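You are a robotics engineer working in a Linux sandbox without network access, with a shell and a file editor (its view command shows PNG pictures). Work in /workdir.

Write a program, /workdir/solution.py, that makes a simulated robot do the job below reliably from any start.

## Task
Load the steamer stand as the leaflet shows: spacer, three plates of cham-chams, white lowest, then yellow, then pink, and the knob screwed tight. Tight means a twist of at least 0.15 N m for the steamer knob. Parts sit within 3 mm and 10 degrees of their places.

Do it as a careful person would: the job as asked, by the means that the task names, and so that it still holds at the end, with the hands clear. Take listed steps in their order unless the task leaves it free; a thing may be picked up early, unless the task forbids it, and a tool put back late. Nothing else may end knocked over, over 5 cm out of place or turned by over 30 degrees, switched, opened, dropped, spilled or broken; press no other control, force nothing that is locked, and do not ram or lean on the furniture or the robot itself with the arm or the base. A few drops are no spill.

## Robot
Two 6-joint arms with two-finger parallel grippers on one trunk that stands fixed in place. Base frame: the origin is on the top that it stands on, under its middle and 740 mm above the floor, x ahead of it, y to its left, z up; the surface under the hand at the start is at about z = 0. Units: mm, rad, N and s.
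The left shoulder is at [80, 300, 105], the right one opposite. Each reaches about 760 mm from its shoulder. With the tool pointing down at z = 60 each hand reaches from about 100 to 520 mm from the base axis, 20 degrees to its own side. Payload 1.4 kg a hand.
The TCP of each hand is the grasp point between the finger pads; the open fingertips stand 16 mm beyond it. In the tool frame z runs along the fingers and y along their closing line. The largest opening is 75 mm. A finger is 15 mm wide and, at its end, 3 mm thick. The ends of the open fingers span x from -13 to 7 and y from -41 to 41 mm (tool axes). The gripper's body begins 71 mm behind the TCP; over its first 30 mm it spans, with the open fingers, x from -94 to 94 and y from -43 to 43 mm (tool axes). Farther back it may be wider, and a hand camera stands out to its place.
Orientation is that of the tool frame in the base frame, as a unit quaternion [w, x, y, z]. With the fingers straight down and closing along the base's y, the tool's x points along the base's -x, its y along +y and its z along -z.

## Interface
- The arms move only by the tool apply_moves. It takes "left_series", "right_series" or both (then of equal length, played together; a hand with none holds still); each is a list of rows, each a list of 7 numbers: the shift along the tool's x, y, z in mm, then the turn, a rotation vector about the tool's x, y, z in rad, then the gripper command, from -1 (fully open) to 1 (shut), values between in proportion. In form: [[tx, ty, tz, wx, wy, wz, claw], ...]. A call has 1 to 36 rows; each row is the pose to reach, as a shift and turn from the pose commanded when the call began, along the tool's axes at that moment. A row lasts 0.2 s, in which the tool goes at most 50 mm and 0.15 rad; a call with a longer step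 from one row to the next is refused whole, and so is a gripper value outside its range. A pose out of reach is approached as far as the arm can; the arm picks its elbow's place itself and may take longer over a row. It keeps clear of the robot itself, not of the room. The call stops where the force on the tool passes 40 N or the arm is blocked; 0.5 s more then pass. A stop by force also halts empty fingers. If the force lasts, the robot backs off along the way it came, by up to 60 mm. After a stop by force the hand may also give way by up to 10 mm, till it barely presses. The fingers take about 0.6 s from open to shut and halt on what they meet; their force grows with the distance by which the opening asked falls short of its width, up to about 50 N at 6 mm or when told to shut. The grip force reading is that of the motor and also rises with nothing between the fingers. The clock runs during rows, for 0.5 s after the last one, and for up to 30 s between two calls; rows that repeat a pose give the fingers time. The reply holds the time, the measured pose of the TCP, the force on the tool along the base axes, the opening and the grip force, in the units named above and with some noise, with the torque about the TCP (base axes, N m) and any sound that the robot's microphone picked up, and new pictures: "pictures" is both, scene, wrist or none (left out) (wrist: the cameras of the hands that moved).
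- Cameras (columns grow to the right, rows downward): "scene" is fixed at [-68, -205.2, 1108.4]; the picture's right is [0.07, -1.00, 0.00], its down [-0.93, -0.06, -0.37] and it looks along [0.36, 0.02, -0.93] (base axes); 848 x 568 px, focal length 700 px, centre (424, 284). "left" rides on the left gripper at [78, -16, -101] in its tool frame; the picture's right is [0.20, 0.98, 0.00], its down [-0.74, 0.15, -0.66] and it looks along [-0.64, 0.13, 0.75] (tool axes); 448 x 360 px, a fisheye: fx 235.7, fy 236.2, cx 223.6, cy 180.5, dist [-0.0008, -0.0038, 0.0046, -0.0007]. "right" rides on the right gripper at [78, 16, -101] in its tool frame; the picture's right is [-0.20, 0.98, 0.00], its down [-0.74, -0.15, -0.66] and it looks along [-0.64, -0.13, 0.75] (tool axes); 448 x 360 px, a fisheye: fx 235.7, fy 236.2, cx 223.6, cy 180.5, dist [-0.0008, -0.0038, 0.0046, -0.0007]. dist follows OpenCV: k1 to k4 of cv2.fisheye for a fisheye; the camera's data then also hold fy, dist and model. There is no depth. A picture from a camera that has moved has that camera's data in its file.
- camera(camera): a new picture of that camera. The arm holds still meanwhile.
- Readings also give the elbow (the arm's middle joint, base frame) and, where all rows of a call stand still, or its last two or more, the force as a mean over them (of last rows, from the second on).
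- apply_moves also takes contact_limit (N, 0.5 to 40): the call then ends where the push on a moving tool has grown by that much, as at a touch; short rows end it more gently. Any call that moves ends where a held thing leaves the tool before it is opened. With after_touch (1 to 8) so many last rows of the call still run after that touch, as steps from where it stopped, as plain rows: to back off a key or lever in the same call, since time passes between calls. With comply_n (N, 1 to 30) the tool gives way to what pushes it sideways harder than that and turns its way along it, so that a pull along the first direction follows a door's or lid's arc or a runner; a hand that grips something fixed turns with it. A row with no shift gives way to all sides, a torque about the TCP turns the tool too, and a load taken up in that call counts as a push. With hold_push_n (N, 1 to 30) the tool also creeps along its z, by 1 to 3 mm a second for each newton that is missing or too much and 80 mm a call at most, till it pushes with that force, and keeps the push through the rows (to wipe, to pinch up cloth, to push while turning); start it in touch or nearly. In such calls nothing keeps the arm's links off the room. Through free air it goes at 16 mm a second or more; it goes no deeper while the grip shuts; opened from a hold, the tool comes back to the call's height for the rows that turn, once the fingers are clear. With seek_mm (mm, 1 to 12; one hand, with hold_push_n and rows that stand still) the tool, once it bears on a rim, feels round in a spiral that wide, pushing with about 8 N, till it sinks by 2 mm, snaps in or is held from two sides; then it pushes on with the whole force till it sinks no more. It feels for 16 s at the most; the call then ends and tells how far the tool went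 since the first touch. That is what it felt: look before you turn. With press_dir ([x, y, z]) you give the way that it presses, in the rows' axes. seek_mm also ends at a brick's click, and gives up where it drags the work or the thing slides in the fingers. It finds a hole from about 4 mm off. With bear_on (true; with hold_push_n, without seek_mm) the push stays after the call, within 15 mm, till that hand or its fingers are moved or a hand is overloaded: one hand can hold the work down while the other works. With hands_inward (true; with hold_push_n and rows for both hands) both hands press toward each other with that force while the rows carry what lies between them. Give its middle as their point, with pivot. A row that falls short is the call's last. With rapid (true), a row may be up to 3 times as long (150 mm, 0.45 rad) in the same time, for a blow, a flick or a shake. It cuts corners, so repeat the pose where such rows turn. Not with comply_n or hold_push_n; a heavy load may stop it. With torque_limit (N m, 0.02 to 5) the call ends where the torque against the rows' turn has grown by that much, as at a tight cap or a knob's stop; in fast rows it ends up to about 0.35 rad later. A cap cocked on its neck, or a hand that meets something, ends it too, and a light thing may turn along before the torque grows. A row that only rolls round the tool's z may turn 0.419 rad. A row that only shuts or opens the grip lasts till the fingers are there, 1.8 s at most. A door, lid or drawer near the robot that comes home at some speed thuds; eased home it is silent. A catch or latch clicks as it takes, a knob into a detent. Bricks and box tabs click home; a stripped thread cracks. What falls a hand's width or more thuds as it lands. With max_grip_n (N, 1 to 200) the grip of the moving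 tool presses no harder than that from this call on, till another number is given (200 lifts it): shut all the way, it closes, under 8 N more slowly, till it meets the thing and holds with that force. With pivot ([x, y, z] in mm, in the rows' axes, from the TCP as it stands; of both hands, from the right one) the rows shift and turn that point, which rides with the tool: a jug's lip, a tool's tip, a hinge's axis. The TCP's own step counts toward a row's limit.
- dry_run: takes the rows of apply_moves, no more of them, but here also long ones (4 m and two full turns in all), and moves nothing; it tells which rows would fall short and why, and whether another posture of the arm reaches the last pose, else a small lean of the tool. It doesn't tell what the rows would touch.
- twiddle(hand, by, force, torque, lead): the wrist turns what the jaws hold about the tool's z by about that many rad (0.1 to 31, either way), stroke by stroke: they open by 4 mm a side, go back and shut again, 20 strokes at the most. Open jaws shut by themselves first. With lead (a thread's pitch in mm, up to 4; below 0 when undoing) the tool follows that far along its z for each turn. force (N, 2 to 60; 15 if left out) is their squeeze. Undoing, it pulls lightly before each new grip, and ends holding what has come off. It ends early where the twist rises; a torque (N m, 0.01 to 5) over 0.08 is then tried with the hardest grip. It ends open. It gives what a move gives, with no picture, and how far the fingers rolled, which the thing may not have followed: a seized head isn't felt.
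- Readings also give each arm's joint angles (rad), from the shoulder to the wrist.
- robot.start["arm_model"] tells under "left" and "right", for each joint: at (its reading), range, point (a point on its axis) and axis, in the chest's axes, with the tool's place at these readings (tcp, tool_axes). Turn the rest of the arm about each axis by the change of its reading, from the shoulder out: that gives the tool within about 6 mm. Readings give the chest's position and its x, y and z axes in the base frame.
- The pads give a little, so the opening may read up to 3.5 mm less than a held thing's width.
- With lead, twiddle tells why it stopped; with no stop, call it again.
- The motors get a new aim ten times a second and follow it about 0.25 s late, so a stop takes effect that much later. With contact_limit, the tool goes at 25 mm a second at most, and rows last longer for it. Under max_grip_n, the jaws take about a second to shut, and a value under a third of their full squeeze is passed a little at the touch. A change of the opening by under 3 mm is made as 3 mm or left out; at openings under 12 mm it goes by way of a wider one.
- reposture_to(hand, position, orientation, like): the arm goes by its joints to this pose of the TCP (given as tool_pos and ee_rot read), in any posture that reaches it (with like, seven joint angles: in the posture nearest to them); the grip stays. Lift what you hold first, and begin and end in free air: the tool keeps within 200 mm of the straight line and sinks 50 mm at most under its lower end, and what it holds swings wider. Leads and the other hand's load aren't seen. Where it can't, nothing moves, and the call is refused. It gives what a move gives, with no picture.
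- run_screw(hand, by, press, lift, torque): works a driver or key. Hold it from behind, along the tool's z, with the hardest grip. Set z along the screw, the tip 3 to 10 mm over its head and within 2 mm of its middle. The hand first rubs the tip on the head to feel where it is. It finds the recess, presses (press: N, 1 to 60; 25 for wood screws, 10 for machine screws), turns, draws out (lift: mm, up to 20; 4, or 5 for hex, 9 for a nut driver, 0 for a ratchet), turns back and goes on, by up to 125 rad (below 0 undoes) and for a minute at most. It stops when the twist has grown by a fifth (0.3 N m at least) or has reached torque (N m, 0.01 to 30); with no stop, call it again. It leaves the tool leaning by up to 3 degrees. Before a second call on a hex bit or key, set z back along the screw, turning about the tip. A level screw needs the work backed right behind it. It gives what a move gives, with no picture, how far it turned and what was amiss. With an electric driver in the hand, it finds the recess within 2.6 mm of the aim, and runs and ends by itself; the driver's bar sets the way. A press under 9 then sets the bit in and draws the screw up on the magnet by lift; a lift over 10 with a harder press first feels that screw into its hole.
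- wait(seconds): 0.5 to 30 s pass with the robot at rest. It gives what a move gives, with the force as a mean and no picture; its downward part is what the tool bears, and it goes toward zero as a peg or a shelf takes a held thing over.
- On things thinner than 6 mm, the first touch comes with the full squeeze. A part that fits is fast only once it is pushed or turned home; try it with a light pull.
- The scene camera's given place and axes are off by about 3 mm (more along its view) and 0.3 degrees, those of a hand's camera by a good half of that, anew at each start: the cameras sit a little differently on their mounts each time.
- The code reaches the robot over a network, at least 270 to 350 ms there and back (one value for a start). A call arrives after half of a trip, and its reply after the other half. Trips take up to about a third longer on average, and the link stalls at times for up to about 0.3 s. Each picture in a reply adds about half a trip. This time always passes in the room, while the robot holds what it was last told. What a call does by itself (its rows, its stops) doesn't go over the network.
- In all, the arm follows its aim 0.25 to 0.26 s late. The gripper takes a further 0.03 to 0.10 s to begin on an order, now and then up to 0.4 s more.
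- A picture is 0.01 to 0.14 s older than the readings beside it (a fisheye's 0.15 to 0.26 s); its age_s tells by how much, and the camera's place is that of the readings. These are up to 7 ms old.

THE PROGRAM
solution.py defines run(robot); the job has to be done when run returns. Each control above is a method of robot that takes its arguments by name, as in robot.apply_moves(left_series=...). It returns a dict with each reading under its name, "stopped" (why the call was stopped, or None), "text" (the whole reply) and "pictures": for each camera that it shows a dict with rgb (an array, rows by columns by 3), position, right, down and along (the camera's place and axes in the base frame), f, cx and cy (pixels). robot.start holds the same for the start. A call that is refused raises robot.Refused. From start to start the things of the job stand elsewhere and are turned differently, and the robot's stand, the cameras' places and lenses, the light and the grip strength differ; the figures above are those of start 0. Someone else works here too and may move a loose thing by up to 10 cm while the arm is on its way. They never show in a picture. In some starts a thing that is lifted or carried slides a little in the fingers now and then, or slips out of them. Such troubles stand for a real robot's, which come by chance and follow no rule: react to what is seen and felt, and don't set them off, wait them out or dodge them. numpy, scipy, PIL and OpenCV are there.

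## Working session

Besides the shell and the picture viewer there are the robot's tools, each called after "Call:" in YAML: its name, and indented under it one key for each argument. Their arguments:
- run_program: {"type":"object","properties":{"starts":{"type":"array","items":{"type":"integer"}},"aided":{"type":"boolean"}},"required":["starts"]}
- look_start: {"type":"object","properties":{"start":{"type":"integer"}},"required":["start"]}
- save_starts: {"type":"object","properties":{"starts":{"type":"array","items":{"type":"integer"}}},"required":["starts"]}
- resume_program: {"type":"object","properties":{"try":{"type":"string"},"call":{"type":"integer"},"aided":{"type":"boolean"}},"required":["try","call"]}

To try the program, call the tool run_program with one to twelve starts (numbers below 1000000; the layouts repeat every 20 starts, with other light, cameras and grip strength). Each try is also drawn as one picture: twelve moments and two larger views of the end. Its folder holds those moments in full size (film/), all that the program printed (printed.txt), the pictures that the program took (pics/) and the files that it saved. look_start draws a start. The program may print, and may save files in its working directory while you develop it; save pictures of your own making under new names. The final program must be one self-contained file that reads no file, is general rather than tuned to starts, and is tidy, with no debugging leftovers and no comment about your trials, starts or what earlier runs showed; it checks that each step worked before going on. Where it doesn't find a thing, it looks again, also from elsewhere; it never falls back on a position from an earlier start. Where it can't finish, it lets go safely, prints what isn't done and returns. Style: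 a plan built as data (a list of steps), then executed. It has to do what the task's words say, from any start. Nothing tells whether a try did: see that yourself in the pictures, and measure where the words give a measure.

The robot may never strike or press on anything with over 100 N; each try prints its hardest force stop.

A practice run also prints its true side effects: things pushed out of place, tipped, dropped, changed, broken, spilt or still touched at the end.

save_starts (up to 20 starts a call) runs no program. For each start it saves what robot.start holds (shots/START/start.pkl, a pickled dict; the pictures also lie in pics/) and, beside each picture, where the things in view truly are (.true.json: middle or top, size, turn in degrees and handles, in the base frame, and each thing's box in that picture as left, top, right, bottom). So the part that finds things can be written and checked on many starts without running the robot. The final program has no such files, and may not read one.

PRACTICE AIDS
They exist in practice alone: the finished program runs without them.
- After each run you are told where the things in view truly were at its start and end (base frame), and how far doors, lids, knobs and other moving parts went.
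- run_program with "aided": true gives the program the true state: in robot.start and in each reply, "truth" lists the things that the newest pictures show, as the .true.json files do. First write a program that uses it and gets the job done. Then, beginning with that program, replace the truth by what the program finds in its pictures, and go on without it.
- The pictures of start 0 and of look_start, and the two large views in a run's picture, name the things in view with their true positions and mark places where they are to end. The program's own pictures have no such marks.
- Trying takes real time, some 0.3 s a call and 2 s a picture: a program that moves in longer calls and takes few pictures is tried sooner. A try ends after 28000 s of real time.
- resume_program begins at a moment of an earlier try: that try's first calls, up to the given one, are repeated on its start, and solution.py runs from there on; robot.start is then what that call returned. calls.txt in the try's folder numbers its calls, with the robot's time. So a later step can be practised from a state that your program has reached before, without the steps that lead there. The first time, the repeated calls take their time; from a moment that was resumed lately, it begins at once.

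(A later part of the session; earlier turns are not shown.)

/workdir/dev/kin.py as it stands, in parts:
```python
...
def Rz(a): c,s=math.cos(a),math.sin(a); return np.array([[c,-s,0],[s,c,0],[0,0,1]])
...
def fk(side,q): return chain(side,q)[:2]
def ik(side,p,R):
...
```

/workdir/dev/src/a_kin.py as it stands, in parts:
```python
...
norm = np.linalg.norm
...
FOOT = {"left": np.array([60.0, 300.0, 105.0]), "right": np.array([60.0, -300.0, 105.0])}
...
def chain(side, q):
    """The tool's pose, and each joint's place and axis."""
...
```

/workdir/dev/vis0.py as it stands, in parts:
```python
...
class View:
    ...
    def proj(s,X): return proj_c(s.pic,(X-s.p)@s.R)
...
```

```bash
cd /workdir/dev; cat > t13.py <<'E'
from vis0 import *
import sys
TR={5:[(229,271,-91),(471,510,52),(453,276,-89)],6:[(262,272,-32),(419,518,-91),(530,283,-138)]}
def tau(side,q):
    p,R,P,A=chain(side,q)
    C=[(1,1.47,(P[1]+P[2])/2),(2,.98,(P[2]+P[3])/2),(3,.47,P[4]*.7+P[3]*.3),(4,.40,P[4]+R[:,2]*15),(5,.55,P[4]+R[:,2]*85+R[:,0]*4)]
    return np.array([sum(A[j]@np.cross(c-P[j],[0,0,-9.81*m]) for i,m,c in C if i>=j) for j in range(6)])/1000
def load(st):
  F=pickle.load(open(f'cal{st}.pkl','rb'))
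  mp=np.mean([f['mp'] for f in F],0); mR=Rot.from_matrix([f['mR'] for f in F]).mean().as_matrix()
  for f in F:
    Rr=f['cR']@mR.T; f['q0']=ik('left',f['cp']-Rr@mp,Rr); f['tau']=tau('left',f['q0']); f['lp']=mp; f['lR']=mR
    Q=np.array([ik('left',T[:3,3],T[:3,:3]) for T in f['path']]); f['qc']=Q[-1]; f['dq']=Q[-1]-Q[0]
  return F
def run(feat,Fs,PL,show=False):
  nf=len(feat(Fs[0])); PL=np.array(PL,float)
  def res(z):
    o=[]
    for f in Fs:
        q=f['q0']+np.radians((z[15:].reshape(nf,6)*np.array(feat(f))).sum(0)); p,R=fk('left',q)
        pc=p+R@(f['lp']+z[:3]); Rc=R@rv(np.radians(z[3:6]))@f['lR']
        c=PL[f['j']]+z[6+3*f['j']:9+3*f['j']]
        o.append(np.r_[pc+Rc@f['t']-[c[0],c[1],0],4*np.degrees(lg(Rc@f['R']@Rz(math.radians(c[2])).T))])
    return np.r_[np.ravel(o),z[:3]/3,z[3:6]*2,z[6:15]*.5,z[15:]*.02]
  z=least_squares(res,np.zeros(15+6*nf),loss='soft_l1').x; r=res(z)[:6*len(Fs)].reshape(-1,6)/[1,1,1,4,4,4]
  print('rms',np.sqrt((r**2).mean(0)),'mount',z[:6],'pl',z[6:15]); print(z[15:].reshape(nf,6))
  if show:
    for f,x in zip(Fs,r): print('%2d'%f['i'],f['j'],np.degrees(f['q0']).round(0),f['tau'],x,np.sign(f['dq']).astype(int))
one=np.ones(6)
if __name__=='__main__':
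 for st in (5,6):
  F=load(st)
  print(np.degrees([f['q0']-f['q'] for f in F[:12]]))
  run(lambda f:[one],F,TR[st])
  run(lambda f:[one,f['tau']],F,TR[st])
  run(lambda f:[one,f['tau'],np.sign(f['dq'])],F,TR[st])
  run(lambda f:[one,f['tau'],f['q0']],F,TR[st])
  run(lambda f:[one,f['tau'],np.sign(f['dq']),np.tanh(f['tau']/.05)*[0,0,0,1,1,1]],F,TR[st],True)
E
python3 t13.py
```

```text
[[-0.   -0.03  0.07  0.01  0.04 -0.02]
 [-0.01 -0.04  0.02 -0.09  0.04  0.13]
 [-0.03 -0.17  0.09  0.09  0.03 -0.01]
 [ 0.12 -0.16  0.19  0.01 -0.    0.17]
 [ 0.16 -0.18  0.14 -0.06  0.01  0.11]
 [ 0.19 -0.11  0.05  0.04  0.04  0.11]
 [ 0.11 -0.19  0.1  -0.03 -0.01  0.1 ]
 [-0.07 -0.01  0.05  0.04 -0.04 -0.03]
 [-0.02  0.03 -0.01 -0.03  0.   -0.04]
 [-0.07 -0.08  0.05  0.   -0.02 -0.02]
 [ 0.08 -0.07  0.02 -0.   -0.05  0.12]
 [ 0.04 -0.16  0.09  0.1   0.   -0.06]]
rms [1.04 0.9  0.82 0.27 0.31 0.15] mount [-0.89  0.12  1.19  0.15  0.1  -0.  ] pl [-18.44  -3.67   0.31 -17.36   0.71   0.32 -17.07  -1.14   0.45]
[[ 0.18 -0.02  0.64  3.47 -0.91  0.62]]
rms [0.63 0.71 0.56 0.24 0.16 0.15] mount [-0.77 -0.2   4.01  0.   -0.01  0.02] pl [-18.82  -3.58   0.59 -19.83   0.4    0.58 -18.97  -0.88   0.74]
[[ 0.24 -1.   -0.88  3.93 -0.99  0.39]
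 [ 0.    0.09  0.28  0.62  0.66 -3.82]]
rms [0.61 0.52 0.52 0.24 0.17 0.12] mount [-0.78 -0.02  3.28  0.03 -0.01  0.01] pl [-19.04  -3.45   0.55 -19.97   0.4    0.56 -18.97  -0.86   0.73]
[[ 0.23 -0.98 -0.43  3.81 -0.96  0.4 ]
 [-0.    0.09  0.22  0.52  0.9  -2.08]
 [-0.1  -0.04 -0.02 -0.03 -0.01 -0.03]]
rms [0.51 0.63 0.57 0.21 0.16 0.17] mount [-0.89 -0.28  2.84 -0.01 -0.11  0.02] pl [-17.84  -3.58   0.67 -19.67  -0.37   0.54 -18.85  -0.04   0.92]
[[ 0.32 -1.34  0.52  3.43 -0.97  0.31]
 [-0.    0.18  0.06  1.03 -9.02 -6.9 ]
 [-0.34 -1.14 -0.28  0.1  -4.53 -0.1 ]]
rms [0.49 0.54 0.53 0.25 0.16 0.12] mount [-0.98 -0.03  2.88  0.02 -0.02  0.01] pl [-18.84  -3.36   0.52 -19.81   0.47   0.52 -18.86  -0.93   0.7 ]
[[  0.23  -0.96  -0.66   3.7   -0.96   0.42]
 [  0.     0.08   0.28   0.27   0.82  -0.62]
 [ -0.11  -0.04  -0.01  -0.01  -0.01  -0.05]
 [  0.     0.     0.     0.1    0.02 -12.76]]
 2 0 [ -0. -10.  25.  79.  -2. -34.] [ 0.    3.19  4.63 -0.09  0.03  0.  ] [-0.28 -0.17  0.3  -0.04  0.02 -0.03] [-1  1  1  1 -1 -1]
 4 0 [-10. -23.  35.  72.   4. -35.] [ 0.    1.71  4.86  0.14 -0.03  0.  ] [ 0.35  0.52  0.13 -0.07  0.11 -0.23] [-1 -1  1 -1  1 -1]
 6 0 [ -3. -21.  40.  66.   6. -52.] [ 0.    1.97  4.82  0.12 -0.04  0.  ] [-0.16  0.91  0.12  0.07 -0.04  0.01] [ 1  1  1 -1  1 -1]
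 8 0 [ -17.  -18.   39.   71.    8. -107.] [ 0.    2.08  4.65 -0.04 -0.06  0.  ] [-0.47  0.19 -0.23  0.2  -0.23 -0.05] [-1  1 -1  1  1 -1]
10 0 [ -0. -21.  39.  73.  -0. -86.] [ 0.    1.77  4.71 -0.01  0.02 -0.  ] [-0.45 -0.06 -0.21  0.43 -0.19  0.  ] [ 1 -1 -1  1 -1  1]
14 0 [ -9. -19.  32.  78.  -3. -79.] [ 0.    2.01  4.71 -0.02  0.04 -0.  ] [-0.12 -0.51  0.34  0.1   0.26  0.14] [ 1 -1  1 -1 -1  1]
16 0 [ -25.  -19.   32.   79.   11. -101.] [ 0.    2.08  4.68 -0.05 -0.08  0.  ] [-0.06 -0.29  0.41 -0.12  0.01  0.02] [-1  1 -1  1  1 -1]
18 0 [ -4. -19.  37.  66.   5. -36.] [ 0.    2.26  4.86  0.14 -0.03 -0.  ] [-0.05  0.51 -0.16 -0.09  0.08 -0.08] [ 1 -1  1 -1 -1  1]
20 0 [ -2. -16.  35.  70.   1. -42.] [ 0.    2.46  4.72  0.01  0.   -0.  ] [-0.39  0.26 -0.05 -0.05  0.03 -0.1 ] [ 1  1 -1  1 -1 -1]
22 0 [ -9. -24.  34.  72.   9. -50.] [ 0.    1.58  4.9   0.19 -0.07  0.  ] [ 0.13  0.57 -0.03 -0.02  0.06 -0.11] [-1 -1 -1  1  1 -1]
24 0 [  6. -14.  32.  74.  -3. -51.] [ 0.    2.7   4.63 -0.08  0.05  0.  ] [-0.38  0.2   0.22  0.11 -0.08  0.01] [ 1  1 -1  1 -1 -1]
26 0 [ -44.  -18.   34.   79.   19. -107.] [ 0.    2.11  4.59 -0.13 -0.15  0.  ] [-0.32 -0.93  0.29 -0.49  0.11  0.28] [-1 -1  1  1  1 -1]
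28 0 [  4. -21.  41.  70.  -4. -84.] [ 0.    1.78  4.68 -0.01  0.06 -0.  ] [ 0.1   0.16 -0.01  0.59 -0.34  0.06] [ 1 -1  1 -1 -1  1]
30 2 [-12.   2.  13.  61.   6. -23.] [ 0.    5.3   5.08  0.35 -0.05  0.  ] [-0.27 -0.07 -0.59  0.03  0.03 -0.03] [-1  1 -1 -1  1  1]
32 2 [-4.  3. 22. 42. -1.  3.] [ 0.    5.58  5.17  0.54  0.01 -0.  ] [-0.38  0.02 -0.81  0.04  0.04 -0.02] [ 1  1  1 -1 -1  1]
34 2 [ -4.  26.  -9.  63.   5. -26.] [ 0.    8.5   4.93  0.21 -0.03 -0.  ] [ 0.49  0.71 -1.3   0.01  0.14  0.05] [ 1  1 -1  1  1 -1]
36 2 [  0. -15.  31.  40.  -8.  11.] [0.   3.36 5.51 0.79 0.05 0.  ] [-0.19 -0.22  0.36  0.11  0.13 -0.18] [ 1 -1  1 -1 -1  1]
38 2 [-10.  37. -29.  84.   2.  45.] [ 0.    9.49  4.65 -0.06 -0.04 -0.  ] [-0.04 -0.01 -0.96 -0.05  0.14  0.02] [-1  1 -1  1  1  1]
40 2 [-24.   5.   9.  61.  27. -59.] [ 0.    5.71  5.07  0.34 -0.21 -0.  ] [ 0.4   0.18 -0.77 -0.1  -0.08  0.12] [-1 -1  1 -1  1 -1]
42 2 [-13.  -1.  12.  60.   9. -23.] [ 0.    4.98  5.17  0.45 -0.07 -0.  ] [-0.25  0.11 -0.19  0.01  0.02 -0.05] [ 1 -1  1 -1 -1  1]
44 2 [-4. 12. -7. 75. -1.  9.] [ 0.    6.64  4.9   0.22  0.01 -0.  ] [ 0.12 -0.26  0.31 -0.05  0.07 -0.04] [ 1  1 -1  1 -1  1]
46 2 [  8.  16.  -8.  77. -18.  75.] [ 0.    7.08  4.82  0.11  0.14 -0.  ] [-0.01  0.21  0.32 -0.18  0.04  0.03] [ 1  1 -1  1 -1  1]
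48 0 [ -9.  28. -16.  80.  22. -94.] [ 0.    8.51  4.69 -0.04 -0.18 -0.  ] [ 1.92 -0.19  0.27 -0.12  0.1   0.1 ] [-1  1 -1  1  1 -1]
48 2 [ -9.  28. -16.  80.  22. -94.] [ 0.    8.51  4.69 -0.04 -0.18 -0.  ] [-0.28  0.76 -0.61 -0.13  0.14  0.13] [-1  1 -1  1  1 -1]
50 2 [ -5.  25. -21.  78.  -3.  22.] [ 0.    8.24  4.84  0.19  0.02 -0.  ] [ 0.2  -0.18 -0.45 -0.06  0.36 -0.01] [ 1 -1 -1 -1 -1  1]
52 0 [ -8.  28. -20.  80.  10. -86.] [ 0.    8.58  4.73  0.03 -0.07  0.  ] [ 1.7  -0.76 -0.01 -0.01  0.22 -0.13] [-1  1  1  1  1 -1]
52 2 [ -8.  28. -20.  80.  10. -86.] [ 0.    8.58  4.73  0.03 -0.07  0.  ] [-0.12 -0.4  -0.47 -0.17  0.08  0.21] [-1  1  1  1  1 -1]
54 2 [  9. -14.  41.  34. -19.  30.] [0.   3.36 5.29 0.69 0.14 0.  ] [-0.1  -0.62  0.27  0.15 -0.04 -0.24] [ 1 -1  1 -1 -1  1]
56 2 [  0.  22. -17.  82.  -9.  71.] [ 0.    7.8   4.75  0.08  0.06 -0.  ] [-0.04 -0.29 -0.15 -0.24  0.03  0.01] [-1  1 -1  1  1  1]
58 1 [ 20.  30. -24.  73.  10. -41.] [ 0.    9.02  4.95  0.27 -0.08 -0.  ] [ 0.36 -0.08  0.6   0.32  0.03  0.09] [ 1  1 -1 -1  1 -1]
60 1 [ 20.  32. -26.  72.  17. -53.] [ 0.    9.23  4.97  0.3  -0.13  0.  ] [ 0.18  0.02  0.74  0.29 -0.01  0.02] [-1  1 -1 -1  1 -1]
62 1 [ 47.  38. -30.  84. -26.  96.] [ 0.    9.64  4.65 -0.05  0.21 -0.  ] [-0.1   0.52  1.51  0.67  0.2  -0.25] [ 1  1 -1  1 -1  1]
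64 1 [ 24.  14.  12.  32.   8. -12.] [ 0.    7.32  5.38  0.75 -0.05  0.  ] [ 0.14 -0.14  0.45  0.38  0.06 -0.02] [-1 -1  1 -1  1 -1]
66 1 [ 16.  12.  18.  27.  26. -34.] [ 0.    6.97  5.29  0.75 -0.18 -0.  ] [-0.24  0.4   0.67  0.37  0.02 -0.11] [-1 -1  1 -1  1 -1]
68 1 [ 17.  18.   6.  39.  25. -40.] [ 0.    7.79  5.25  0.61 -0.18 -0.  ] [-0.51  0.78  0.33  0.32 -0.06  0.01] [ 1  1 -1  1 -1 -1]
70 1 [ 23.  29. -26.  83.   1. -15.] [ 0.    8.61  4.73  0.09 -0.01 -0.  ] [-0.21 -0.96  0.58  0.27 -0.17  0.23] [ 1  1 -1  1 -1  1]
72 1 [ 10.  23.  -7.  63.  20. -60.] [ 0.    8.14  4.98  0.26 -0.16 -0.  ] [-0.16 -0.49 -0.36  0.38  0.02  0.02] [-1 -1  1 -1  1 -1]
85 0 [-50.   6.   2.  70.  12. -45.] [ 0.    5.89  4.98  0.27 -0.09 -0.  ] [-0.31 -1.76 -0.47 -0.18  0.53  0.16] [ 1 -1  1 -1 -1  1]
[[-0.28  0.11 -0.01 -0.04  0.05 -0.23]
 [-0.23  0.04 -0.04 -0.07  0.05 -0.27]
 [-0.08  0.01 -0.05  0.01  0.05 -0.15]
 [-0.07 -0.01  0.05 -0.03 -0.02 -0.13]
 [-0.05  0.28 -0.21 -0.09  0.17  0.05]
 [-0.2   0.29 -0.22 -0.13  0.11 -0.13]
 [ 0.03  0.03 -0.15 -0.03  0.05  0.02]
 [-0.06  0.23 -0.19 -0.02  0.09 -0.04]
 [-0.27 -0.03  0.02 -0.06 -0.02 -0.22]
 [-0.12 -0.06 -0.04 -0.08 -0.06 -0.12]
 [-0.23  0.06 -0.1   0.03 -0.02 -0.21]
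 [-0.27  0.09 -0.06 -0.02  0.09 -0.24]]
rms [0.41 0.85 0.49 0.35 0.3  0.11] mount [ 1.61 -0.68 -0.04 -0.14 -0.13  0.03] pl [ 2.5  -2.71  0.86  0.05  0.35  1.    3.33 -0.04  0.82]
[[ 0.85 -0.45  0.62 -1.06 -1.43 -2.83]]
rms [0.31 0.57 0.44 0.38 0.18 0.11] mount [ 1.92 -0.57  0.54 -0.11 -0.14  0.02] pl [ 2.44 -2.71  0.73 -0.63 -0.03  0.87  1.84  0.    0.68]
[[ 0.87 -1.08  1.45 -1.08 -1.48 -2.69]
 [-0.    0.05 -0.14  0.53 -0.69 -6.19]]
rms [0.27 0.34 0.37 0.37 0.19 0.08] mount [ 2.05 -0.57  0.37 -0.08 -0.17  0.02] pl [ 2.34 -2.72  0.72 -0.65 -0.14  0.85  1.86  0.09  0.69]
[[ 0.88 -1.04  1.72 -1.08 -1.45 -2.69]
 [-0.    0.05 -0.2   0.55 -0.14 -3.44]
 [-0.1  -0.    0.03  0.   -0.02 -0.01]]
rms [0.3  0.49 0.41 0.38 0.18 0.12] mount [ 1.84 -0.52  0.03 -0.08 -0.14  0.02] pl [ 2.99 -2.48  0.78 -0.6  -0.55  0.74  1.46  0.4   0.67]
[[ 0.89 -0.5   0.9  -1.03 -1.47 -2.62]
 [-0.   -0.05 -0.    0.41 -0.16 -3.58]
 [-0.2   0.48 -0.27 -0.14  0.17  0.01]]
rms [0.24 0.32 0.37 0.37 0.19 0.08] mount [ 1.97 -0.55  0.17 -0.09 -0.18  0.02] pl [ 2.34 -2.71  0.73 -0.73 -0.2   0.86  1.78  0.11  0.68]
[[  0.88  -1.03   1.69  -1.13  -1.46  -2.68]
 [  0.     0.05  -0.19   0.45  -0.36  -0.57]
 [ -0.1    0.     0.02   0.01  -0.02  -0.02]
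 [  0.     0.    -0.     0.05   0.03 -11.29]]
 2 0 [ -50.  -14.   30.   82.   30. -107.] [ 0.    2.57  4.53 -0.19 -0.24  0.  ] [-0.01  0.43 -0.04 -0.33  0.24 -0.08] [-1  1  1  1  1 -1]
 4 0 [-24. -15.  36.  68.  17. -89.] [ 0.    2.58  4.7   0.01 -0.13  0.  ] [ 0.11 -0.03 -0.19 -0.17 -0.01  0.06] [ 1 -1  1 -1 -1  1]
 6 0 [-20. -27.  41.  62.  16. -47.] [ 0.    1.38  5.06  0.33 -0.12 -0.  ] [-0.04  0.7  -0.14 -0.14 -0.06  0.1 ] [ 1 -1  1 -1 -1  1]
 8 0 [  0.  -4.  20.  77.  -2. -36.] [ 0.    4.09  4.62 -0.1   0.03 -0.  ] [-0.43 -0.14 -0.23  0.    0.09  0.02] [ 1  1 -1  1 -1  1]
10 0 [-16.  -8.  30.  64.  -3.  40.] [0.   3.64 4.74 0.07 0.01 0.  ] [-0.22  0.13 -0.63 -0.48 -0.01 -0.08] [-1 -1  1 -1 -1  1]
12 0 [ -7. -17.  30.  76.  -6.  76.] [ 0.    2.33  4.76  0.03  0.03 -0.  ] [ 0.14  0.22 -0.2  -0.23 -0.03 -0.05] [ 1 -1 -1  1 -1  1]
14 0 [-8. -2. 14. 79. -0. -4.] [ 0.    4.42  4.67 -0.05  0.    0.  ] [ 0.1   0.1  -0.1  -0.28 -0.05 -0.11] [-1  1 -1  1  1 -1]
16 0 [-14.  -6.  32.  62.  -1.  30.] [ 0.    3.75  4.67  0.04 -0.   -0.  ] [-0.22  0.02 -0.48 -0.31 -0.05 -0.18] [-1 -1  1 -1 -1  1]
18 0 [ -2. -10.  16.  85.  -1. -70.] [ 0.    3.2   4.66 -0.02  0.03 -0.  ] [ 0.14  0.03 -0.02  0.08  0.18 -0.09] [ 1 -1 -1  1 -1 -1]
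20 0 [ -2. -12.  34.  64.   6. -54.] [ 0.    3.03  4.78  0.1  -0.04  0.  ] [-0.6   0.39 -0.43  0.09  0.17 -0.02] [ 1 -1  1 -1  1  1]
22 0 [ -43.  -10.   27.   80.   22. -109.] [ 0.    3.17  4.56 -0.16 -0.17  0.  ] [-0.   -0.24  0.36 -0.27  0.16 -0.  ] [-1  1 -1  1  1 -1]
24 0 [ -38.   -8.   28.   75.   18. -110.] [ 0.    3.44  4.57 -0.13 -0.14  0.  ] [ 0.31 -0.69  0.25 -0.46  0.14  0.04] [ 1  1  1 -1 -1 -1]
26 0 [ -15.  -10.   34.   69.    9. -107.] [ 0.    3.13  4.6  -0.06 -0.06  0.  ] [ 0.13  0.13 -0.23  0.07  0.15  0.02] [ 1 -1  1 -1 -1  1]
28 0 [-12. -10.  32.  60.  -3.  23.] [ 0.    3.49  4.83  0.16  0.02 -0.  ] [ 0.21  0.28 -0.21 -0.4  -0.1  -0.06] [ 1  1 -1 -1 -1  1]
30 2 [  4.  14.  18.  17. -18.  20.] [ 0.    7.4   5.39  0.91  0.12 -0.  ] [ 0.11 -0.19 -0.33 -0.08  0.01  0.  ] [ 1  1 -1 -1 -1 -1]
32 2 [ 14.  23. -10.  64. -30.  66.] [ 0.    8.2   5.02  0.3   0.24 -0.  ] [-0.01 -0.27 -0.19 -0.08  0.18 -0.11] [ 1  1 -1  1 -1  1]
34 2 [ -7.  19. -10.  61.   7. -19.] [ 0.    7.86  5.19  0.47 -0.06 -0.  ] [ 0.07  0.    0.23 -0.02  0.01 -0.08] [-1 -1  1 -1  1 -1]
36 2 [ -9.  27. -16.  61.  17. -43.] [ 0.    8.89  5.14  0.42 -0.13  0.  ] [ 0.32  0.41  0.08  0.09 -0.03  0.07] [-1  1 -1  1  1 -1]
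38 2 [ -3.  29. -21.  73.  -1.   6.] [ 0.    8.87  4.92  0.22  0.   -0.  ] [ 0.01 -0.11  0.04 -0.11  0.01  0.04] [ 1  1 -1  1 -1  1]
40 2 [-6.  7. 23. 24.  6. -8.] [ 0.    6.39  5.37  0.83 -0.04 -0.  ] [-0.38 -0.33 -0.18  0.   -0.07  0.11] [-1 -1  1 -1  1 -1]
42 2 [ -6.  37. -34.  76.   8. -39.] [ 0.    9.81  4.89  0.25 -0.06  0.  ] [ 0.07  0.2  -0.25  0.07  0.04  0.01] [-1  1 -1  1  1 -1]
44 2 [ -6.  34. -29.  81.   1. -14.] [ 0.    9.27  4.76  0.09 -0.01 -0.  ] [-0.3  -0.33 -0.06 -0.13  0.07 -0.05] [ 1 -1  1  1 -1  1]
46 2 [  1.  26.  -7.  51. -12.  29.] [0.   8.75 5.19 0.48 0.09 0.  ] [-0.05 -0.28 -0.32 -0.1   0.03 -0.04] [ 1 -1  1 -1 -1  1]
48 2 [ -9.  22.  -0.  44.  16. -30.] [ 0.    8.23  5.25  0.57 -0.12 -0.  ] [-0.15  0.06  0.27  0.03  0.04  0.  ] [-1 -1  1 -1  1 -1]
50 2 [ -5.  21.  -1.  45.   5. -11.] [ 0.    8.27  5.29  0.6  -0.04 -0.  ] [ 0.14  0.33 -0.06 -0.04 -0.01 -0.01] [ 1  1 -1  1 -1  1]
52 2 [-16.  -8.  41.  16.  18. -19.] [ 0.    4.22  5.39  0.92 -0.12 -0.  ] [-0.03  0.03 -0.58 -0.13 -0.08  0.06] [-1 -1  1 -1  1 -1]
54 2 [ 1. 15. 11. 31. -8. 13.] [ 0.    7.53  5.37  0.75  0.06 -0.  ] [ 0.28  0.15 -0.33 -0.07 -0.01  0.03] [ 1  1 -1  1 -1  1]
56 2 [ -8.  37. -43.  84.  14. -48.] [ 0.    9.58  4.74  0.31 -0.11  0.  ] [ 0.25  0.36 -0.06  0.04  0.1  -0.02] [-1  1 -1  1  1 -1]
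58 1 [33.  1. 18. 52. -5. 15.] [ 0.    5.31  5.18  0.47  0.04 -0.  ] [-0.49 -0.17  0.95  0.63  0.24 -0.03] [ 1 -1  1 -1 -1  1]
60 1 [ 26.  34. -30.  83.  10. -79.] [ 0.    9.24  4.72  0.06 -0.07  0.  ] [ 0.29 -0.19  0.41  0.68  0.37 -0.03] [-1  1 -1  1  1 -1]
62 1 [ 29.  36. -25.  73.  -4.  36.] [ 0.    9.63  4.85  0.12  0.02 -0.  ] [-0.02  0.2   0.11  0.42  0.18 -0.03] [ 1  1  1 -1 -1  1]
64 1 [ 31.  34. -30.  84. -11.  83.] [0.   9.25 4.69 0.03 0.08 0.  ] [0.24 0.03 0.34 0.32 0.26 0.04] [ 1 -1 -1  1 -1  1]
66 1 [ 25.  33. -27.  82.  18. -85.] [ 0.    9.2   4.73  0.04 -0.14  0.  ] [-0.04  0.01  0.29  0.76  0.45 -0.04] [-1  1  1 -1  1 -1]
68 1 [ 32.  34. -24.  71.   7. -40.] [ 0.    9.46  4.92  0.2  -0.05  0.  ] [-0.29  0.07  0.3   0.78  0.43  0.05] [ 1  1  1 -1 -1  1]
70 1 [ 16.  11.  11.  52.  19. -50.] [ 0.    6.64  5.03  0.36 -0.14  0.  ] [-0.11 -0.34  1.14  0.68  0.14  0.08] [-1 -1  1 -1  1 -1]
72 1 [ 30.  32. -19.  78.  -4.  97.] [ 0.    9.03  4.73  0.    0.01 -0.  ] [ 0.21  0.34  0.34  0.34  0.36 -0.03] [ 1  1 -1  1 -1  1]
75 0 [-52.   1.  10.  67.  10. -39.] [ 0.    5.14  5.02  0.3  -0.08  0.  ] [ 0.26 -0.61  0.2  -0.58  0.32  0.09] [-1  1  1  1  1 -1]
77 0 [-52.  -4.  18.  59.  11. -33.] [ 0.    4.59  5.12  0.4  -0.09 -0.  ] [-0.06 -0.73  0.4  -0.68  0.4   0.29] [-1 -1  1 -1  1  1]
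89 0 [-47.   5.  -2.  73.   7. -28.] [ 0.    5.67  4.96  0.31 -0.06 -0.  ] [ 0.52 -0.64  0.43 -0.68  0.33  0.11] [-1 -1  1 -1  1 -1]
```

```bash
cd /workdir/dev; cat > t14.py <<'E'
from t13 import *
TR[11]=[(273,293,-87),(518,485,9),(528,250,-87)]
def load11():
  F=pickle.load(open('cal11.pkl','rb'))
  mp=np.mean([f['mp'] for f in F],0); mR=Rot.from_matrix([f['mR'] for f in F]).mean().as_matrix()
  for f in F:
    f['q0']=f['q']; p0,R0=fk('left',f['q']); f['lp']=R0.T@(f['cp']-p0); f['lR']=R0.T@f['cR']; f['tau']=tau('left',f['q0'])
  return [f for f in F if f['i']<=60 and f['i'] not in (53,57,48)]
def true_pose(z,q0,dq):
    p,R=fk('left',q0+dq); B=rv(np.radians([z[18],z[19],0])); return FOOT['left']+B@(p-FOOT['left'])+z[15:18],B@R
def run(feat,Fs,PL,show=False,w=.02):
  nf=len(feat(Fs[0])); PL=np.array(PL,float)
  def res(z):
    o=[]
    for f in Fs:
        p,R=true_pose(z,f['q0'],np.radians((z[20:].reshape(nf,6)*np.array(feat(f))).sum(0)))
        pc=p+R@(f['lp']+z[:3]); Rc=R@rv(np.radians(z[3:6]))@f['lR']
        c=PL[f['j']]+z[6+3*f['j']:9+3*f['j']]
        o.append(np.r_[pc+Rc@f['t']-[c[0],c[1],0],3*np.degrees(lg(Rc@f['R']@Rz(math.radians(c[2])).T))])
    return np.r_[np.ravel(o),z[:3]/5,z[3:6]*2,z[6:15],z[15:20]*.001,z[20:26]*.02,z[26:]*w]
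  z=least_squares(res,np.zeros(20+6*nf),loss='soft_l1').x; r=res(z)[:6*len(Fs)].reshape(-1,6)/[1,1,1,3,3,3]
  print('rms',np.sqrt((r**2).mean(0)),'mount',z[:6],'pl',z[6:15],'base',z[15:20]); print(z[20:].reshape(nf,6))
  if show:
    for f,x in zip(Fs,r):
        p,R=true_pose(z,f['q0'],np.radians((z[20:].reshape(nf,6)*np.array(feat(f))).sum(0))); p0,R0=fk('left',f['q0'])
        print('%2d'%f['i'],f['j'],np.degrees(f['q0']).round(0),x,'tcp',p0.round(0),p-p0,np.degrees(lg(R@R0.T)))
  return z
if __name__=='__main__':
 for st in (5,6,11):
  print('==',st)
  F=load(st) if st<11 else load11()
  run(lambda f:[one],F,TR[st])
  run(lambda f:[one,f['tau']],F,TR[st],w=.5)
  run(lambda f:[one,f['tau'],np.sign(f['dq'])],F,TR[st],w=.5)
  run(lambda f:[one,f['tau'],np.sign(f['dq']),np.tanh(f['tau']/.05)*[0,0,0,1,1,0]],F,TR[st],st<11,w=.5)
E
python3 t14.py
```

```text
== 5
rms [0.98 0.76 0.45 0.19 0.26 0.15] mount [-1.26  0.13 -1.02  0.12  0.12  0.  ] pl [-0.76 -0.76 -0.13  0.7   0.45 -0.03  0.03  0.2   0.06] base [18.13  2.97 -5.91 -0.36 -0.78]
[[-0.18  0.52  0.09  4.21 -0.68  0.67]]
rms [0.58 0.62 0.39 0.14 0.14 0.15] mount [-1.16 -0.19  1.85 -0.    0.03  0.01] pl [-0.   -0.38 -0.01  0.45  0.19  0.04 -0.44  0.18  0.17] base [19.25  3.84 -5.2  -0.2  -0.67]
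[[-0.25 -0.45 -0.87  4.55 -0.85  0.49]
 [-0.    0.08  0.17  0.67  0.69 -0.  ]]
rms [0.53 0.32 0.36 0.15 0.13 0.12] mount [-1.33  0.07  0.06  0.03  0.04  0.  ] pl [-0.01 -0.32 -0.04  0.36  0.11  0.02 -0.35  0.2   0.18] base [19.42  3.59 -7.69 -0.2  -0.69]
[[-0.24 -0.43 -0.75  4.74 -0.82  0.51]
 [-0.    0.08  0.11  0.55  0.73 -0.  ]
 [-0.13 -0.02 -0.   -0.02 -0.02 -0.07]]
rms [0.45 0.34 0.36 0.15 0.13 0.12] mount [-1.32  0.07  0.51  0.02  0.02  0.  ] pl [-0.05 -0.34 -0.04  0.38  0.14  0.02 -0.31  0.18  0.19] base [19.36  3.51 -5.93 -0.21 -0.71]
[[-0.23 -0.38 -0.63  4.43 -0.81  0.51]
 [-0.    0.08  0.15  0.36  0.55 -0.  ]
 [-0.13 -0.03  0.   -0.01 -0.01 -0.07]
 [ 0.   -0.    0.    0.08  0.07  0.  ]]
 2 0 [ -0. -10.  25.  79.  -2. -34.] [-0.46  0.06 -0.   -0.11  0.07 -0.03] tcp [236. 270. 125.] [0.77 1.52 1.1 ] [-1.    3.48 -0.63]
 4 0 [-10. -23.  35.  72.   4. -35.] [ 0.24  0.59 -0.1  -0.03  0.08 -0.22] tcp [215. 259. 113.] [-1.07  4.74 -2.25] [-0.22  3.86 -0.75]
 6 0 [ -3. -21.  40.  66.   6. -52.] [-0.18  0.55 -0.17  0.   -0.02 -0.04] tcp [232. 274.  85.] [-0.85  1.23 -2.24] [-0.81  3.79 -0.99]
 8 0 [ -17.  -18.   39.   71.    8. -107.] [-0.25  0.02 -0.45  0.27 -0.26 -0.1 ] tcp [238. 227.  79.] [ 0.34  6.11 -2.63] [ 0.15  3.63 -0.62]
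10 0 [ -0. -21.  39.  73.  -0. -86.] [-0.44 -0.14 -0.47  0.35 -0.22  0.03] tcp [232. 254.  94.] [ 0.11  0.5  -2.  ] [-0.94  3.56 -0.78]
14 0 [ -9. -19.  32.  78.  -3. -79.] [-0.23 -0.11  0.01  0.15  0.22  0.14] tcp [223. 222. 120.] [-0.35  3.79 -1.49] [-0.23  3.62 -0.77]
16 0 [ -25.  -19.   32.   79.   11. -101.] [-0.08 -0.16  0.29  0.05 -0.07  0.02] tcp [225. 211. 113.] [ 0.34  8.95 -2.52] [ 0.75  3.57 -0.61]
18 0 [ -4. -19.  37.  66.   5. -36.] [ 0.06  0.18 -0.34 -0.13  0.06 -0.02] tcp [237. 276.  92.] [-0.9   1.76 -2.18] [-0.68  3.88 -0.87]
20 0 [ -2. -16.  35.  70.   1. -42.] [-0.18  0.15 -0.28 -0.1   0.04 -0.11] tcp [229. 268.  96.] [-0.14  1.29 -0.48] [-0.84  3.64 -0.93]
22 0 [ -9. -24.  34.  72.   9. -50.] [-0.21  0.45 -0.15 -0.01  0.02 -0.1 ] tcp [226. 266. 117.] [-1.39  4.25 -3.5 ] [-0.29  3.91 -0.77]
24 0 [  6. -14.  32.  74.  -3. -51.] [-0.41  0.19 -0.06 -0.04 -0.05 -0.03] tcp [234. 274. 104.] [ 1.13 -1.14  0.49] [-1.39  3.34 -0.89]
26 0 [ -44.  -18.   34.   79.   19. -107.] [ 0.1  -0.67  0.4  -0.1  -0.11  0.27] tcp [198. 183.  98.] [ 3.53 14.46 -2.46] [ 2.11  3.11 -0.51]
28 0 [  4. -21.  41.  70.  -4. -84.] [ 0.03  0.1  -0.41  0.46 -0.34  0.06] tcp [233. 259.  85.] [ 0.71 -0.96 -1.71] [-1.26  3.46 -0.78]
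30 2 [-12.   2.  13.  61.   6. -23.] [-0.03  0.04 -0.06  0.08 -0.04 -0.  ] tcp [356. 241. 122.] [-1.54  4.94 -3.96] [ 0.01  4.19 -0.74]
32 2 [-4.  3. 22. 42. -1.  3.] [-0.04 -0.07 -0.56  0.05  0.02  0.03] tcp [392. 275.  81.] [-1.14  1.1  -6.32] [-0.4   4.21 -1.06]
34 2 [ -4.  26.  -9.  63.   5. -26.] [ 0.99  0.38 -0.66 -0.03  0.1  -0.01] tcp [446. 270.  81.] [-1.    0.26 -2.35] [-0.68  4.33 -1.04]
36 2 [  0. -15.  31.  40.  -8.  11.] [-0.66  0.09  0.59  0.1   0.08 -0.13] tcp [360. 288. 128.] [ -0.84  -0.07 -10.44] [-0.61  4.14 -1.12]
38 2 [-10.  37. -29.  84.   2.  45.] [ 0.32 -0.12 -0.29  0.01  0.1   0.06] tcp [451. 272. 105.] [ 1.21  3.59 -0.57] [-0.3   4.14 -0.5 ]
40 2 [-24.   5.   9.  61.  27. -59.] [ 0.31  0.23  0.1   0.1  -0.21  0.14] tcp [380. 203. 130.] [-0.64  8.75 -6.03] [ 1.09  4.34 -0.83]
42 2 [-13.  -1.  12.  60.   9. -23.] [-0.52  0.08  0.37  0.07 -0.06 -0.03] tcp [360. 242. 141.] [-1.95  4.12 -5.7 ] [ 0.17  4.27 -1.04]
44 2 [-4. 12. -7. 75. -1.  9.] [-0.03 -0.15  0.7  -0.03  0.03 -0.04] tcp [383. 279. 154.] [-1.25  1.33 -2.09] [-0.56  4.12 -0.91]
46 2 [  8.  16.  -8.  77. -18.  75.] [-0.08  0.27  0.55 -0.29 -0.01  0.  ] tcp [411. 342. 136.] [ 0.25 -3.18 -2.99] [-1.51  3.8  -0.82]
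48 0 [ -9.  28. -16.  80.  22. -94.] [ 1.62 -0.52  0.75 -0.12  0.08  0.12] tcp [451. 260. 101.] [-0.27  2.97 -2.43] [-0.43  4.3  -0.58]
48 2 [ -9.  28. -16.  80.  22. -94.] [-0.28  0.25 -0.05 -0.13  0.12  0.1 ] tcp [451. 260. 101.] [-0.27  2.97 -2.43] [-0.43  4.3  -0.58]
50 2 [ -5.  25. -21.  78.  -3.  22.] [ 0.15 -0.01  0.23 -0.03  0.28 -0.02] tcp [433. 278. 144.] [-0.94  1.1  -2.45] [-0.51  4.3  -0.89]
52 0 [ -8.  28. -20.  80.  10. -86.] [ 1.25 -0.39  0.41 -0.03  0.19 -0.17] tcp [452. 227. 115.] [-0.95  3.1  -2.2 ] [-0.4   4.29 -0.67]
52 2 [ -8.  28. -20.  80.  10. -86.] [-0.27 -0.45  0.04 -0.19  0.06  0.12] tcp [452. 227. 115.] [-0.95  3.1  -2.2 ] [-0.4   4.29 -0.67]
54 2 [  9. -14.  41.  34. -19.  30.] [ 0.03 -0.45  0.18  0.04 -0.07 -0.22] tcp [350. 312.  79.] [ 0.44 -3.01 -9.04] [-1.32  3.87 -1.05]
56 2 [  0.  22. -17.  82.  -9.  71.] [-0.06  0.05  0.2  -0.25 -0.03  0.  ] tcp [428. 315. 143.] [-0.3   0.9  -2.57] [-0.94  4.03 -0.57]
58 1 [ 20.  30. -24.  73.  10. -41.] [ 0.37 -0.16  0.03 -0.02 -0.01  0.02] tcp [451. 446. 123.] [ 1.7  -8.09 -4.67] [-2.75  3.82 -1.08]
60 1 [ 20.  32. -26.  72.  17. -53.] [-0.09 -0.04  0.18 -0.04 -0.04  0.  ] tcp [463. 465. 124.] [ 1.17 -6.58 -6.09] [-2.8   3.92 -0.84]
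62 1 [ 47.  38. -30.  84. -26.  96.] [-0.23  0.46  0.43  0.1   0.06 -0.26] tcp [379. 589.  97.] [  9.99 -13.02  -4.38] [-3.97  1.95 -0.73]
64 1 [ 24.  14.  12.  32.   8. -12.] [ 0.31  0.05 -0.29  0.04  0.03  0.01] tcp [440. 483.  83.] [  2.43  -7.47 -11.6 ] [-2.79  3.91 -1.08]
66 1 [ 16.  12.  18.  27.  26. -34.] [ 0.09  0.25 -0.16  0.1   0.02 -0.03] tcp [444. 464.  78.] [  2.26  -4.9  -12.3 ] [-2.25  4.33 -1.08]
68 1 [ 17.  18.   6.  39.  25. -40.] [ 0.01  0.44 -0.3   0.05 -0.06  0.01] tcp [453. 468.  81.] [  2.42  -7.19 -10.1 ] [-2.42  4.18 -1.25]
70 1 [ 23.  29. -26.  83.   1. -15.] [-0.26 -0.71 -0.26 -0.07 -0.19  0.19] tcp [405. 434. 142.] [ 2.56 -7.66 -1.39] [-2.8   3.51 -0.85]
72 1 [ 10.  23.  -7.  63.  20. -60.] [ 0.17 -0.2  -0.6   0.18 -0.01  0.02] tcp [450. 389.  95.] [-0.2  -3.35 -5.48] [-1.96  4.29 -0.81]
85 0 [-50.   6.   2.  70.  12. -45.] [ 0.2  -0.84  0.33  0.2   0.17  0.24] tcp [269.  59. 145.] [ 2.45 16.49 -4.44] [ 3.06  3.1  -0.92]
== 6
rms [0.38 0.77 0.45 0.14 0.18 0.11] mount [ 1.04 -0.57 -0.71 -0.1   0.05  0.01] pl [-0.42 -0.09  0.27  0.07  0.52  0.39  0.34 -0.41  0.18] base [-3.48  4.85 -0.97  0.05 -1.08]
[[ 0.25  0.62  0.55 -1.15 -1.52 -2.84]]
rms [0.26 0.56 0.34 0.09 0.09 0.11] mount [ 1.18 -0.66  0.92 -0.11  0.01  0.01] pl [ 0.15  0.04  0.21  0.04  0.17  0.33 -0.19 -0.21  0.11] base [-2.65  4.83 -0.68  0.12 -1.1 ]
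[[ 0.31 -0.09  0.27 -1.   -1.61 -2.73]
 [ 0.    0.06  0.07  0.41  0.34 -0.  ]]
rms [0.24 0.22 0.28 0.07 0.08 0.07] mount [ 1.2  -0.66 -0.03 -0.08 -0.    0.01] pl [ 0.05  0.05  0.21  0.08  0.05  0.32 -0.13 -0.1   0.12] base [-2.65  4.93 -2.11  0.13 -1.14]
[[ 0.32 -0.02  0.33 -0.85 -1.59 -2.74]
 [-0.    0.06  0.02  0.32  0.79 -0.  ]
 [-0.12 -0.02 -0.   -0.03 -0.02 -0.02]]
rms [0.2  0.2  0.27 0.07 0.08 0.06] mount [ 1.18 -0.63  0.16 -0.09 -0.03  0.01] pl [ 0.07  0.07  0.2   0.06  0.03  0.31 -0.13 -0.1   0.11] base [-2.66  4.96 -1.33  0.13 -1.14]
[[ 0.32  0.02  0.35 -0.99 -1.6  -2.73]
 [ 0.    0.06  0.05  0.23  0.49 -0.  ]
 [-0.12 -0.02 -0.01 -0.02 -0.02 -0.02]
 [-0.   -0.   -0.    0.06  0.07  0.  ]]
 2 0 [ -50.  -14.   30.   82.   30. -107.] [-0.43  0.6   0.31  0.09  0.03 -0.04] tcp [217. 188. 115.] [-2.81  0.02 -2.91] [-2.18 -1.17  3.  ]
 4 0 [-24. -15.  36.  68.  17. -89.] [ 0.06 -0.07 -0.15 -0.04 -0.09  0.04] tcp [247. 223.  82.] [-0.94 -0.43 -0.88] [-1.89 -1.33  2.8 ]
 6 0 [-20. -27.  41.  62.  16. -47.] [-0.1   0.35 -0.24 -0.03 -0.06  0.04] tcp [237. 253.  96.] [-1.85 -1.37 -0.94] [-2.35 -1.18  2.33]
 8 0 [  0.  -4.  20.  77.  -2. -36.] [-0.07 -0.24 -0.17 -0.06  0.01  0.01] tcp [266. 268. 121.] [ 0.61 -0.43  0.  ] [-1.28 -1.3   3.01]
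10 0 [-16.  -8.  30.  64.  -3.  40.] [-0.04  0.13 -0.5  -0.09 -0.08 -0.05] tcp [271. 261.  85.] [-3.93  0.71 -1.06] [-1.54 -0.61  3.07]
12 0 [ -7. -17.  30.  76.  -6.  76.] [ 0.02  0.02 -0.34  0.07 -0.14 -0.04] tcp [251. 303. 117.] [-3.75  0.55 -1.23] [-1.49 -0.87  2.87]
14 0 [-8. -2. 14. 79. -0. -4.] [ 0.3  -0.07 -0.15 -0.17 -0.08 -0.07] tcp [272. 268. 136.] [-1.38 -0.5  -0.73] [-1.47 -1.15  3.17]
16 0 [-14.  -6.  32.  62.  -1.  30.] [ 0.13 -0.13 -0.35 -0.   -0.09 -0.11] tcp [267. 268.  74.] [-3.41  0.33 -1.15] [-1.56 -0.77  3.1 ]
18 0 [ -2. -10.  16.  85.  -1. -70.] [ 0.25 -0.1  -0.13  0.01  0.07 -0.08] tcp [263. 247. 160.] [0.72 0.28 0.59] [-1.41 -1.25  2.9 ]
20 0 [ -2. -12.  34.  64.   6. -54.] [-0.24  0.1  -0.17 -0.06  0.09 -0.05] tcp [266. 275.  83.] [ 0.27 -0.53  0.21] [-1.8  -1.45  2.77]
22 0 [ -43.  -10.   27.   80.   22. -109.] [-0.43  0.17  0.31  0.11 -0.02  0.05] tcp [232. 174. 106.] [-1.76  0.15 -2.05] [-1.88 -1.15  3.14]
24 0 [ -38.   -8.   28.   75.   18. -110.] [ 0.11 -0.45  0.39 -0.13 -0.04 -0.  ] tcp [245. 171.  93.] [-1.68 -0.16 -1.37] [-1.73 -1.11  2.92]
26 0 [ -15.  -10.   34.   69.    9. -107.] [ 0.26  0.16 -0.11  0.08 -0.02  0.01] tcp [271. 228.  77.] [0.46 0.66 0.15] [-1.57 -1.38  2.97]
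28 0 [-12. -10.  32.  60.  -3.  23.] [ 0.14  0.17 -0.27 -0.1  -0.09 -0.07] tcp [273. 265.  82.] [-3.39 -0.6  -0.57] [-1.73 -0.68  2.7 ]
30 2 [  4.  14.  18.  17. -18.  20.] [-0.06 -0.01 -0.09 -0.02  0.03  0.04] tcp [509. 291.  74.] [-4.    0.42  2.92] [-2.73 -0.12  1.17]
32 2 [ 14.  23. -10.  64. -30.  66.] [-0.29  0.19  0.15 -0.01  0.14 -0.03] tcp [470. 353. 115.] [-2.77  1.49  2.59] [-2.1  -0.08  2.18]
34 2 [ -7.  19. -10.  61.   7. -19.] [-0.15 -0.08  0.15 -0.03  0.04 -0.06] tcp [459. 256. 133.] [-1.62  0.85  0.86] [-2.39 -0.88  2.37]
36 2 [ -9.  27. -16.  61.  17. -43.] [ 0.17  0.28 -0.05 -0.   -0.05  0.03] tcp [494. 250. 111.] [-0.5   1.33  0.71] [-2.4  -1.27  2.36]
38 2 [ -3.  29. -21.  73.  -1.   6.] [-0.12 -0.21  0.12 -0.06  0.01  0.08] tcp [456. 281. 117.] [-1.64 -0.47  0.66] [-1.89 -0.79  2.63]
40 2 [-6.  7. 23. 24.  6. -8.] [-0.15 -0.24  0.01  0.01 -0.08  0.07] tcp [461. 271.  76.] [-2.49  1.17  1.54] [-2.82 -0.82  1.61]
42 2 [ -6.  37. -34.  76.   8. -39.] [-0.05  0.26 -0.19 -0.02  0.    0.04] tcp [496. 251. 118.] [0.04 1.37 0.96] [-2.06 -1.04  2.75]
44 2 [ -6.  34. -29.  81.   1. -14.] [-0.18 -0.39  0.1  -0.1   0.03 -0.  ] tcp [450. 255. 121.] [-0.82 -0.64  0.39] [-1.68 -0.81  2.8 ]
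46 2 [  1.  26.  -7.  51. -12.  29.] [-0.13 -0.1  -0.2   0.02  0.05 -0.03] tcp [495. 297.  80.] [-2.78  0.36  1.54] [-2.22 -0.29  2.18]
48 2 [ -9.  22.  -0.  44.  16. -30.] [-0.13  0.05  0.19 -0.05  0.05 -0.01] tcp [489. 259.  82.] [-1.22  1.34  0.68] [-2.58 -1.13  2.09]
50 2 [ -5.  21.  -1.  45.   5. -11.] [ 0.15  0.06 -0.09 -0.07 -0.01 -0.04] tcp [490. 272.  87.] [-1.8  -0.44  1.34] [-2.54 -0.9   1.95]
52 2 [-16.  -8.  41.  16.  18. -19.] [ 0.26 -0.16 -0.35 -0.03 -0.11 -0.05] tcp [402. 244.  79.] [-2.52  0.78  0.81] [-2.95 -0.95  1.22]
54 2 [ 1. 15. 11. 31. -8. 13.] [ 0.36  0.25 -0.16 -0.01 -0.03  0.03] tcp [489. 290.  79.] [-2.93  0.1   2.24] [-2.61 -0.49  1.66]
56 2 [ -8.  37. -43.  84.  14. -48.] [ 0.22 -0.01  0.16 -0.07  0.01 -0.05] tcp [497. 245. 162.] [0.05 1.17 0.95] [-2.21 -1.2   2.59]
58 1 [33.  1. 18. 52. -5. 15.] [-0.31 -0.01  0.44  0.07  0.02 -0.05] tcp [327. 471. 106.] [0.38 0.52 0.52] [-2.08 -2.1   2.24]
60 1 [ 26.  34. -30.  83.  10. -79.] [ 0.23 -0.11 -0.14  0.03 -0.06 -0.01] tcp [440. 473. 120.] [1.91 4.79 1.06] [-1.4  -2.23  3.02]
62 1 [ 29.  36. -25.  73.  -4.  36.] [ 0.06  0.16 -0.12 -0.03 -0.   -0.  ] tcp [416. 516.  86.] [ 0.12  0.78 -0.34] [-1.69 -1.63  2.76]
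64 1 [ 31.  34. -30.  84. -11.  83.] [ 0.01  0.09 -0.2   0.01  0.05  0.03] tcp [412. 524. 118.] [-1.06  2.11 -0.38] [-1.58 -1.33  2.84]
66 1 [ 25.  33. -27.  82.  18. -85.] [-0.07 -0.09  0.05  0.07 -0.02  0.  ] tcp [435. 486. 112.] [1.7  4.64 0.41] [-1.28 -2.49  2.97]
68 1 [ 32.  34. -24.  71.   7. -40.] [-0.03 -0.    0.12  0.06  0.03 -0.01] tcp [422. 520.  94.] [2.5  2.18 0.55] [-1.6  -2.29  2.63]
70 1 [ 16.  11.  11.  52.  19. -50.] [ 0.01 -0.13  0.37  0.09 -0.11  0.05] tcp [397. 421.  83.] [0.91 2.09 0.46] [-1.97 -2.46  2.45]
72 1 [ 30.  32. -19.  78.  -4.  97.] [ 0.15  0.12 -0.09  0.01  0.07  0.02] tcp [406. 536.  92.] [-1.25  2.18 -0.79] [-1.4  -1.67  2.92]
75 0 [-52.   1.  10.  67.  10. -39.] [ 0.31 -0.28  0.37  0.13  0.08  0.07] tcp [244.  68. 139.] [-4.86 -0.16 -2.  ] [-1.65  0.35  2.66]
77 0 [-52.  -4.  18.  59.  11. -33.] [-0.27 -0.07  0.61  0.11  0.22  0.26] tcp [246.  78. 125.] [-5.16  0.29 -2.14] [-1.75  0.49  2.51]
89 0 [-47.   5.  -2.  73.   7. -28.] [ 0.03 -0.15  0.63  0.05  0.18  0.12] tcp [271.  75. 169.] [-5.05 -0.39 -1.78] [-1.61  0.36  2.66]
== 11
rms [3.02 1.47 2.43 0.23 0.63 0.21] mount [-2.09  0.45 -0.49 -0.22 -0.17 -0.01] pl [-0.22 -0.03 -0.02 -0.    0.   -0.    0.22  0.03  0.33] base [-6.34 -2.26 -3.7   0.11 -0.93]
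[[ 0.3   0.43  0.19 -1.59 -0.81  4.74]]
rms [2.77 1.41 2.37 0.21 0.6  0.21] mount [-2.26  0.86  1.64 -0.1  -0.2  -0.01] pl [ 0.02 -0.12 -0.18 -0.   -0.   -0.   -0.02  0.12  0.16] base [-6.07 -2.5  -2.57  0.1  -1.08]
[[ 0.24 -0.09 -1.58 -1.58 -0.72  4.83]
 [-0.    0.04  0.42  0.06  0.63 -0.  ]]
rms [2.63 0.95 2.23 0.2  0.58 0.15] mount [-2.5   0.92 -0.05 -0.1  -0.16 -0.01] pl [ 0.03 -0.08 -0.09 -0.    0.   -0.   -0.03  0.08  0.28] base [-5.82 -2.65 -3.27  0.09 -0.99]
[[ 0.35 -0.27 -1.23 -1.77 -0.7   4.82]
 [-0.    0.05  0.4  -0.08  0.39  0.  ]
 [-0.15 -0.08 -0.04 -0.06 -0.01 -0.07]]
rms [2.62 0.93 2.2  0.2  0.59 0.15] mount [-2.47  0.93  0.1  -0.08 -0.18 -0.01] pl [ 0.02 -0.09 -0.1   0.    0.   -0.   -0.02  0.09  0.26] base [-5.85 -2.77 -2.63  0.07 -1.03]
[[ 0.36 -0.23 -1.13 -1.87 -0.67  4.84]
 [-0.    0.05  0.4  -0.33  0.24  0.  ]
 [-0.14 -0.08 -0.04 -0.06 -0.01 -0.07]
 [-0.   -0.   -0.    0.11  0.05  0.  ]]
```

```bash
cd /workdir/dev; ls ../runs/006_start5/pics | tail -42 | tr '\n' ' '; cat > t15.py <<'E'
from vis0 import *
from PIL import Image
import sys
ims=[]
for st,c in ((5,(359,69)),(6,(331,65))):
  d=pickle.load(open(f'../runs/006_start{st}/log.pkl','rb'))
  L=[l for l in d['log'] if l.get('cam') and l['tag']=='stand']
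  print(len(L))
  for l in L[8:]:
    v=View(l['r'],'left'); tip=np.array([c[0],c[1]-(15 if st==5 else 0),160.]); u=v.proj(tip); print(st,np.linalg.norm(v.p-tip).round(),u, (v.p-tip).round())
    x,y=u.astype(int); im=cv2.copyMakeBorder(v.rgb,60,60,60,60,0)[y+15:y+105,x+25:x+95][::-1,::-1]
    ims.append(cv2.resize((255*(im/255.)**.7).astype('uint8'),None,fx=3,fy=3,interpolation=cv2.INTER_CUBIC))
ims=ims[:24]
while len(ims)%8: ims.append(ims[0]*0)
Image.fromarray(np.vstack([np.hstack(ims[i:i+8]) for i in range(0,len(ims),8)])).save('v/a.png')
E
python3 t15.py
```

```text
062_left.json 062_left.png 064_left.json 064_left.png 067_left.json 067_left.png 070_left.json 070_left.png 072_left.json 072_left.png 075_left.json 075_left.png 078_left.json 078_left.png 080_left.json 080_left.png 084_left.json 084_left.png 086_left.json 086_left.png 088_left.json 088_left.png 091_left.json 091_left.png 093_left.json 093_left.png 097_left.json 097_left.png 099_left.json 099_left.png 102_left.json 102_left.png 104_left.json 104_left.png 107_left.json 107_left.png 109_left.json 109_left.png 111_left.json 111_left.png 113_left.json 113_left.png 8
8Traceback (most recent call last):
  File "/workdir/dev/t15.py", line 15, in <module>
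    Image.fromarray(np.vstack([np.hstack(ims[i:i+8]) for i in range(0,len(ims),8)])).save('v/a.png')
                    ~~~~~~~~~^^^^^^^^^^^^^^^^^^^^^^^^^^^^^^^^^^^^^^^^^^^^^^^^^^^^^^
    return _nx.concatenate(arrs, 0, dtype=dtype, casting=casting)
           ~~~~~~~~~~~~~~~^^^^^^^^^^^^^^^^^^^^^^^^^^^^^^^^^^^^^^^
ValueError: need at least one array to concatenate
```

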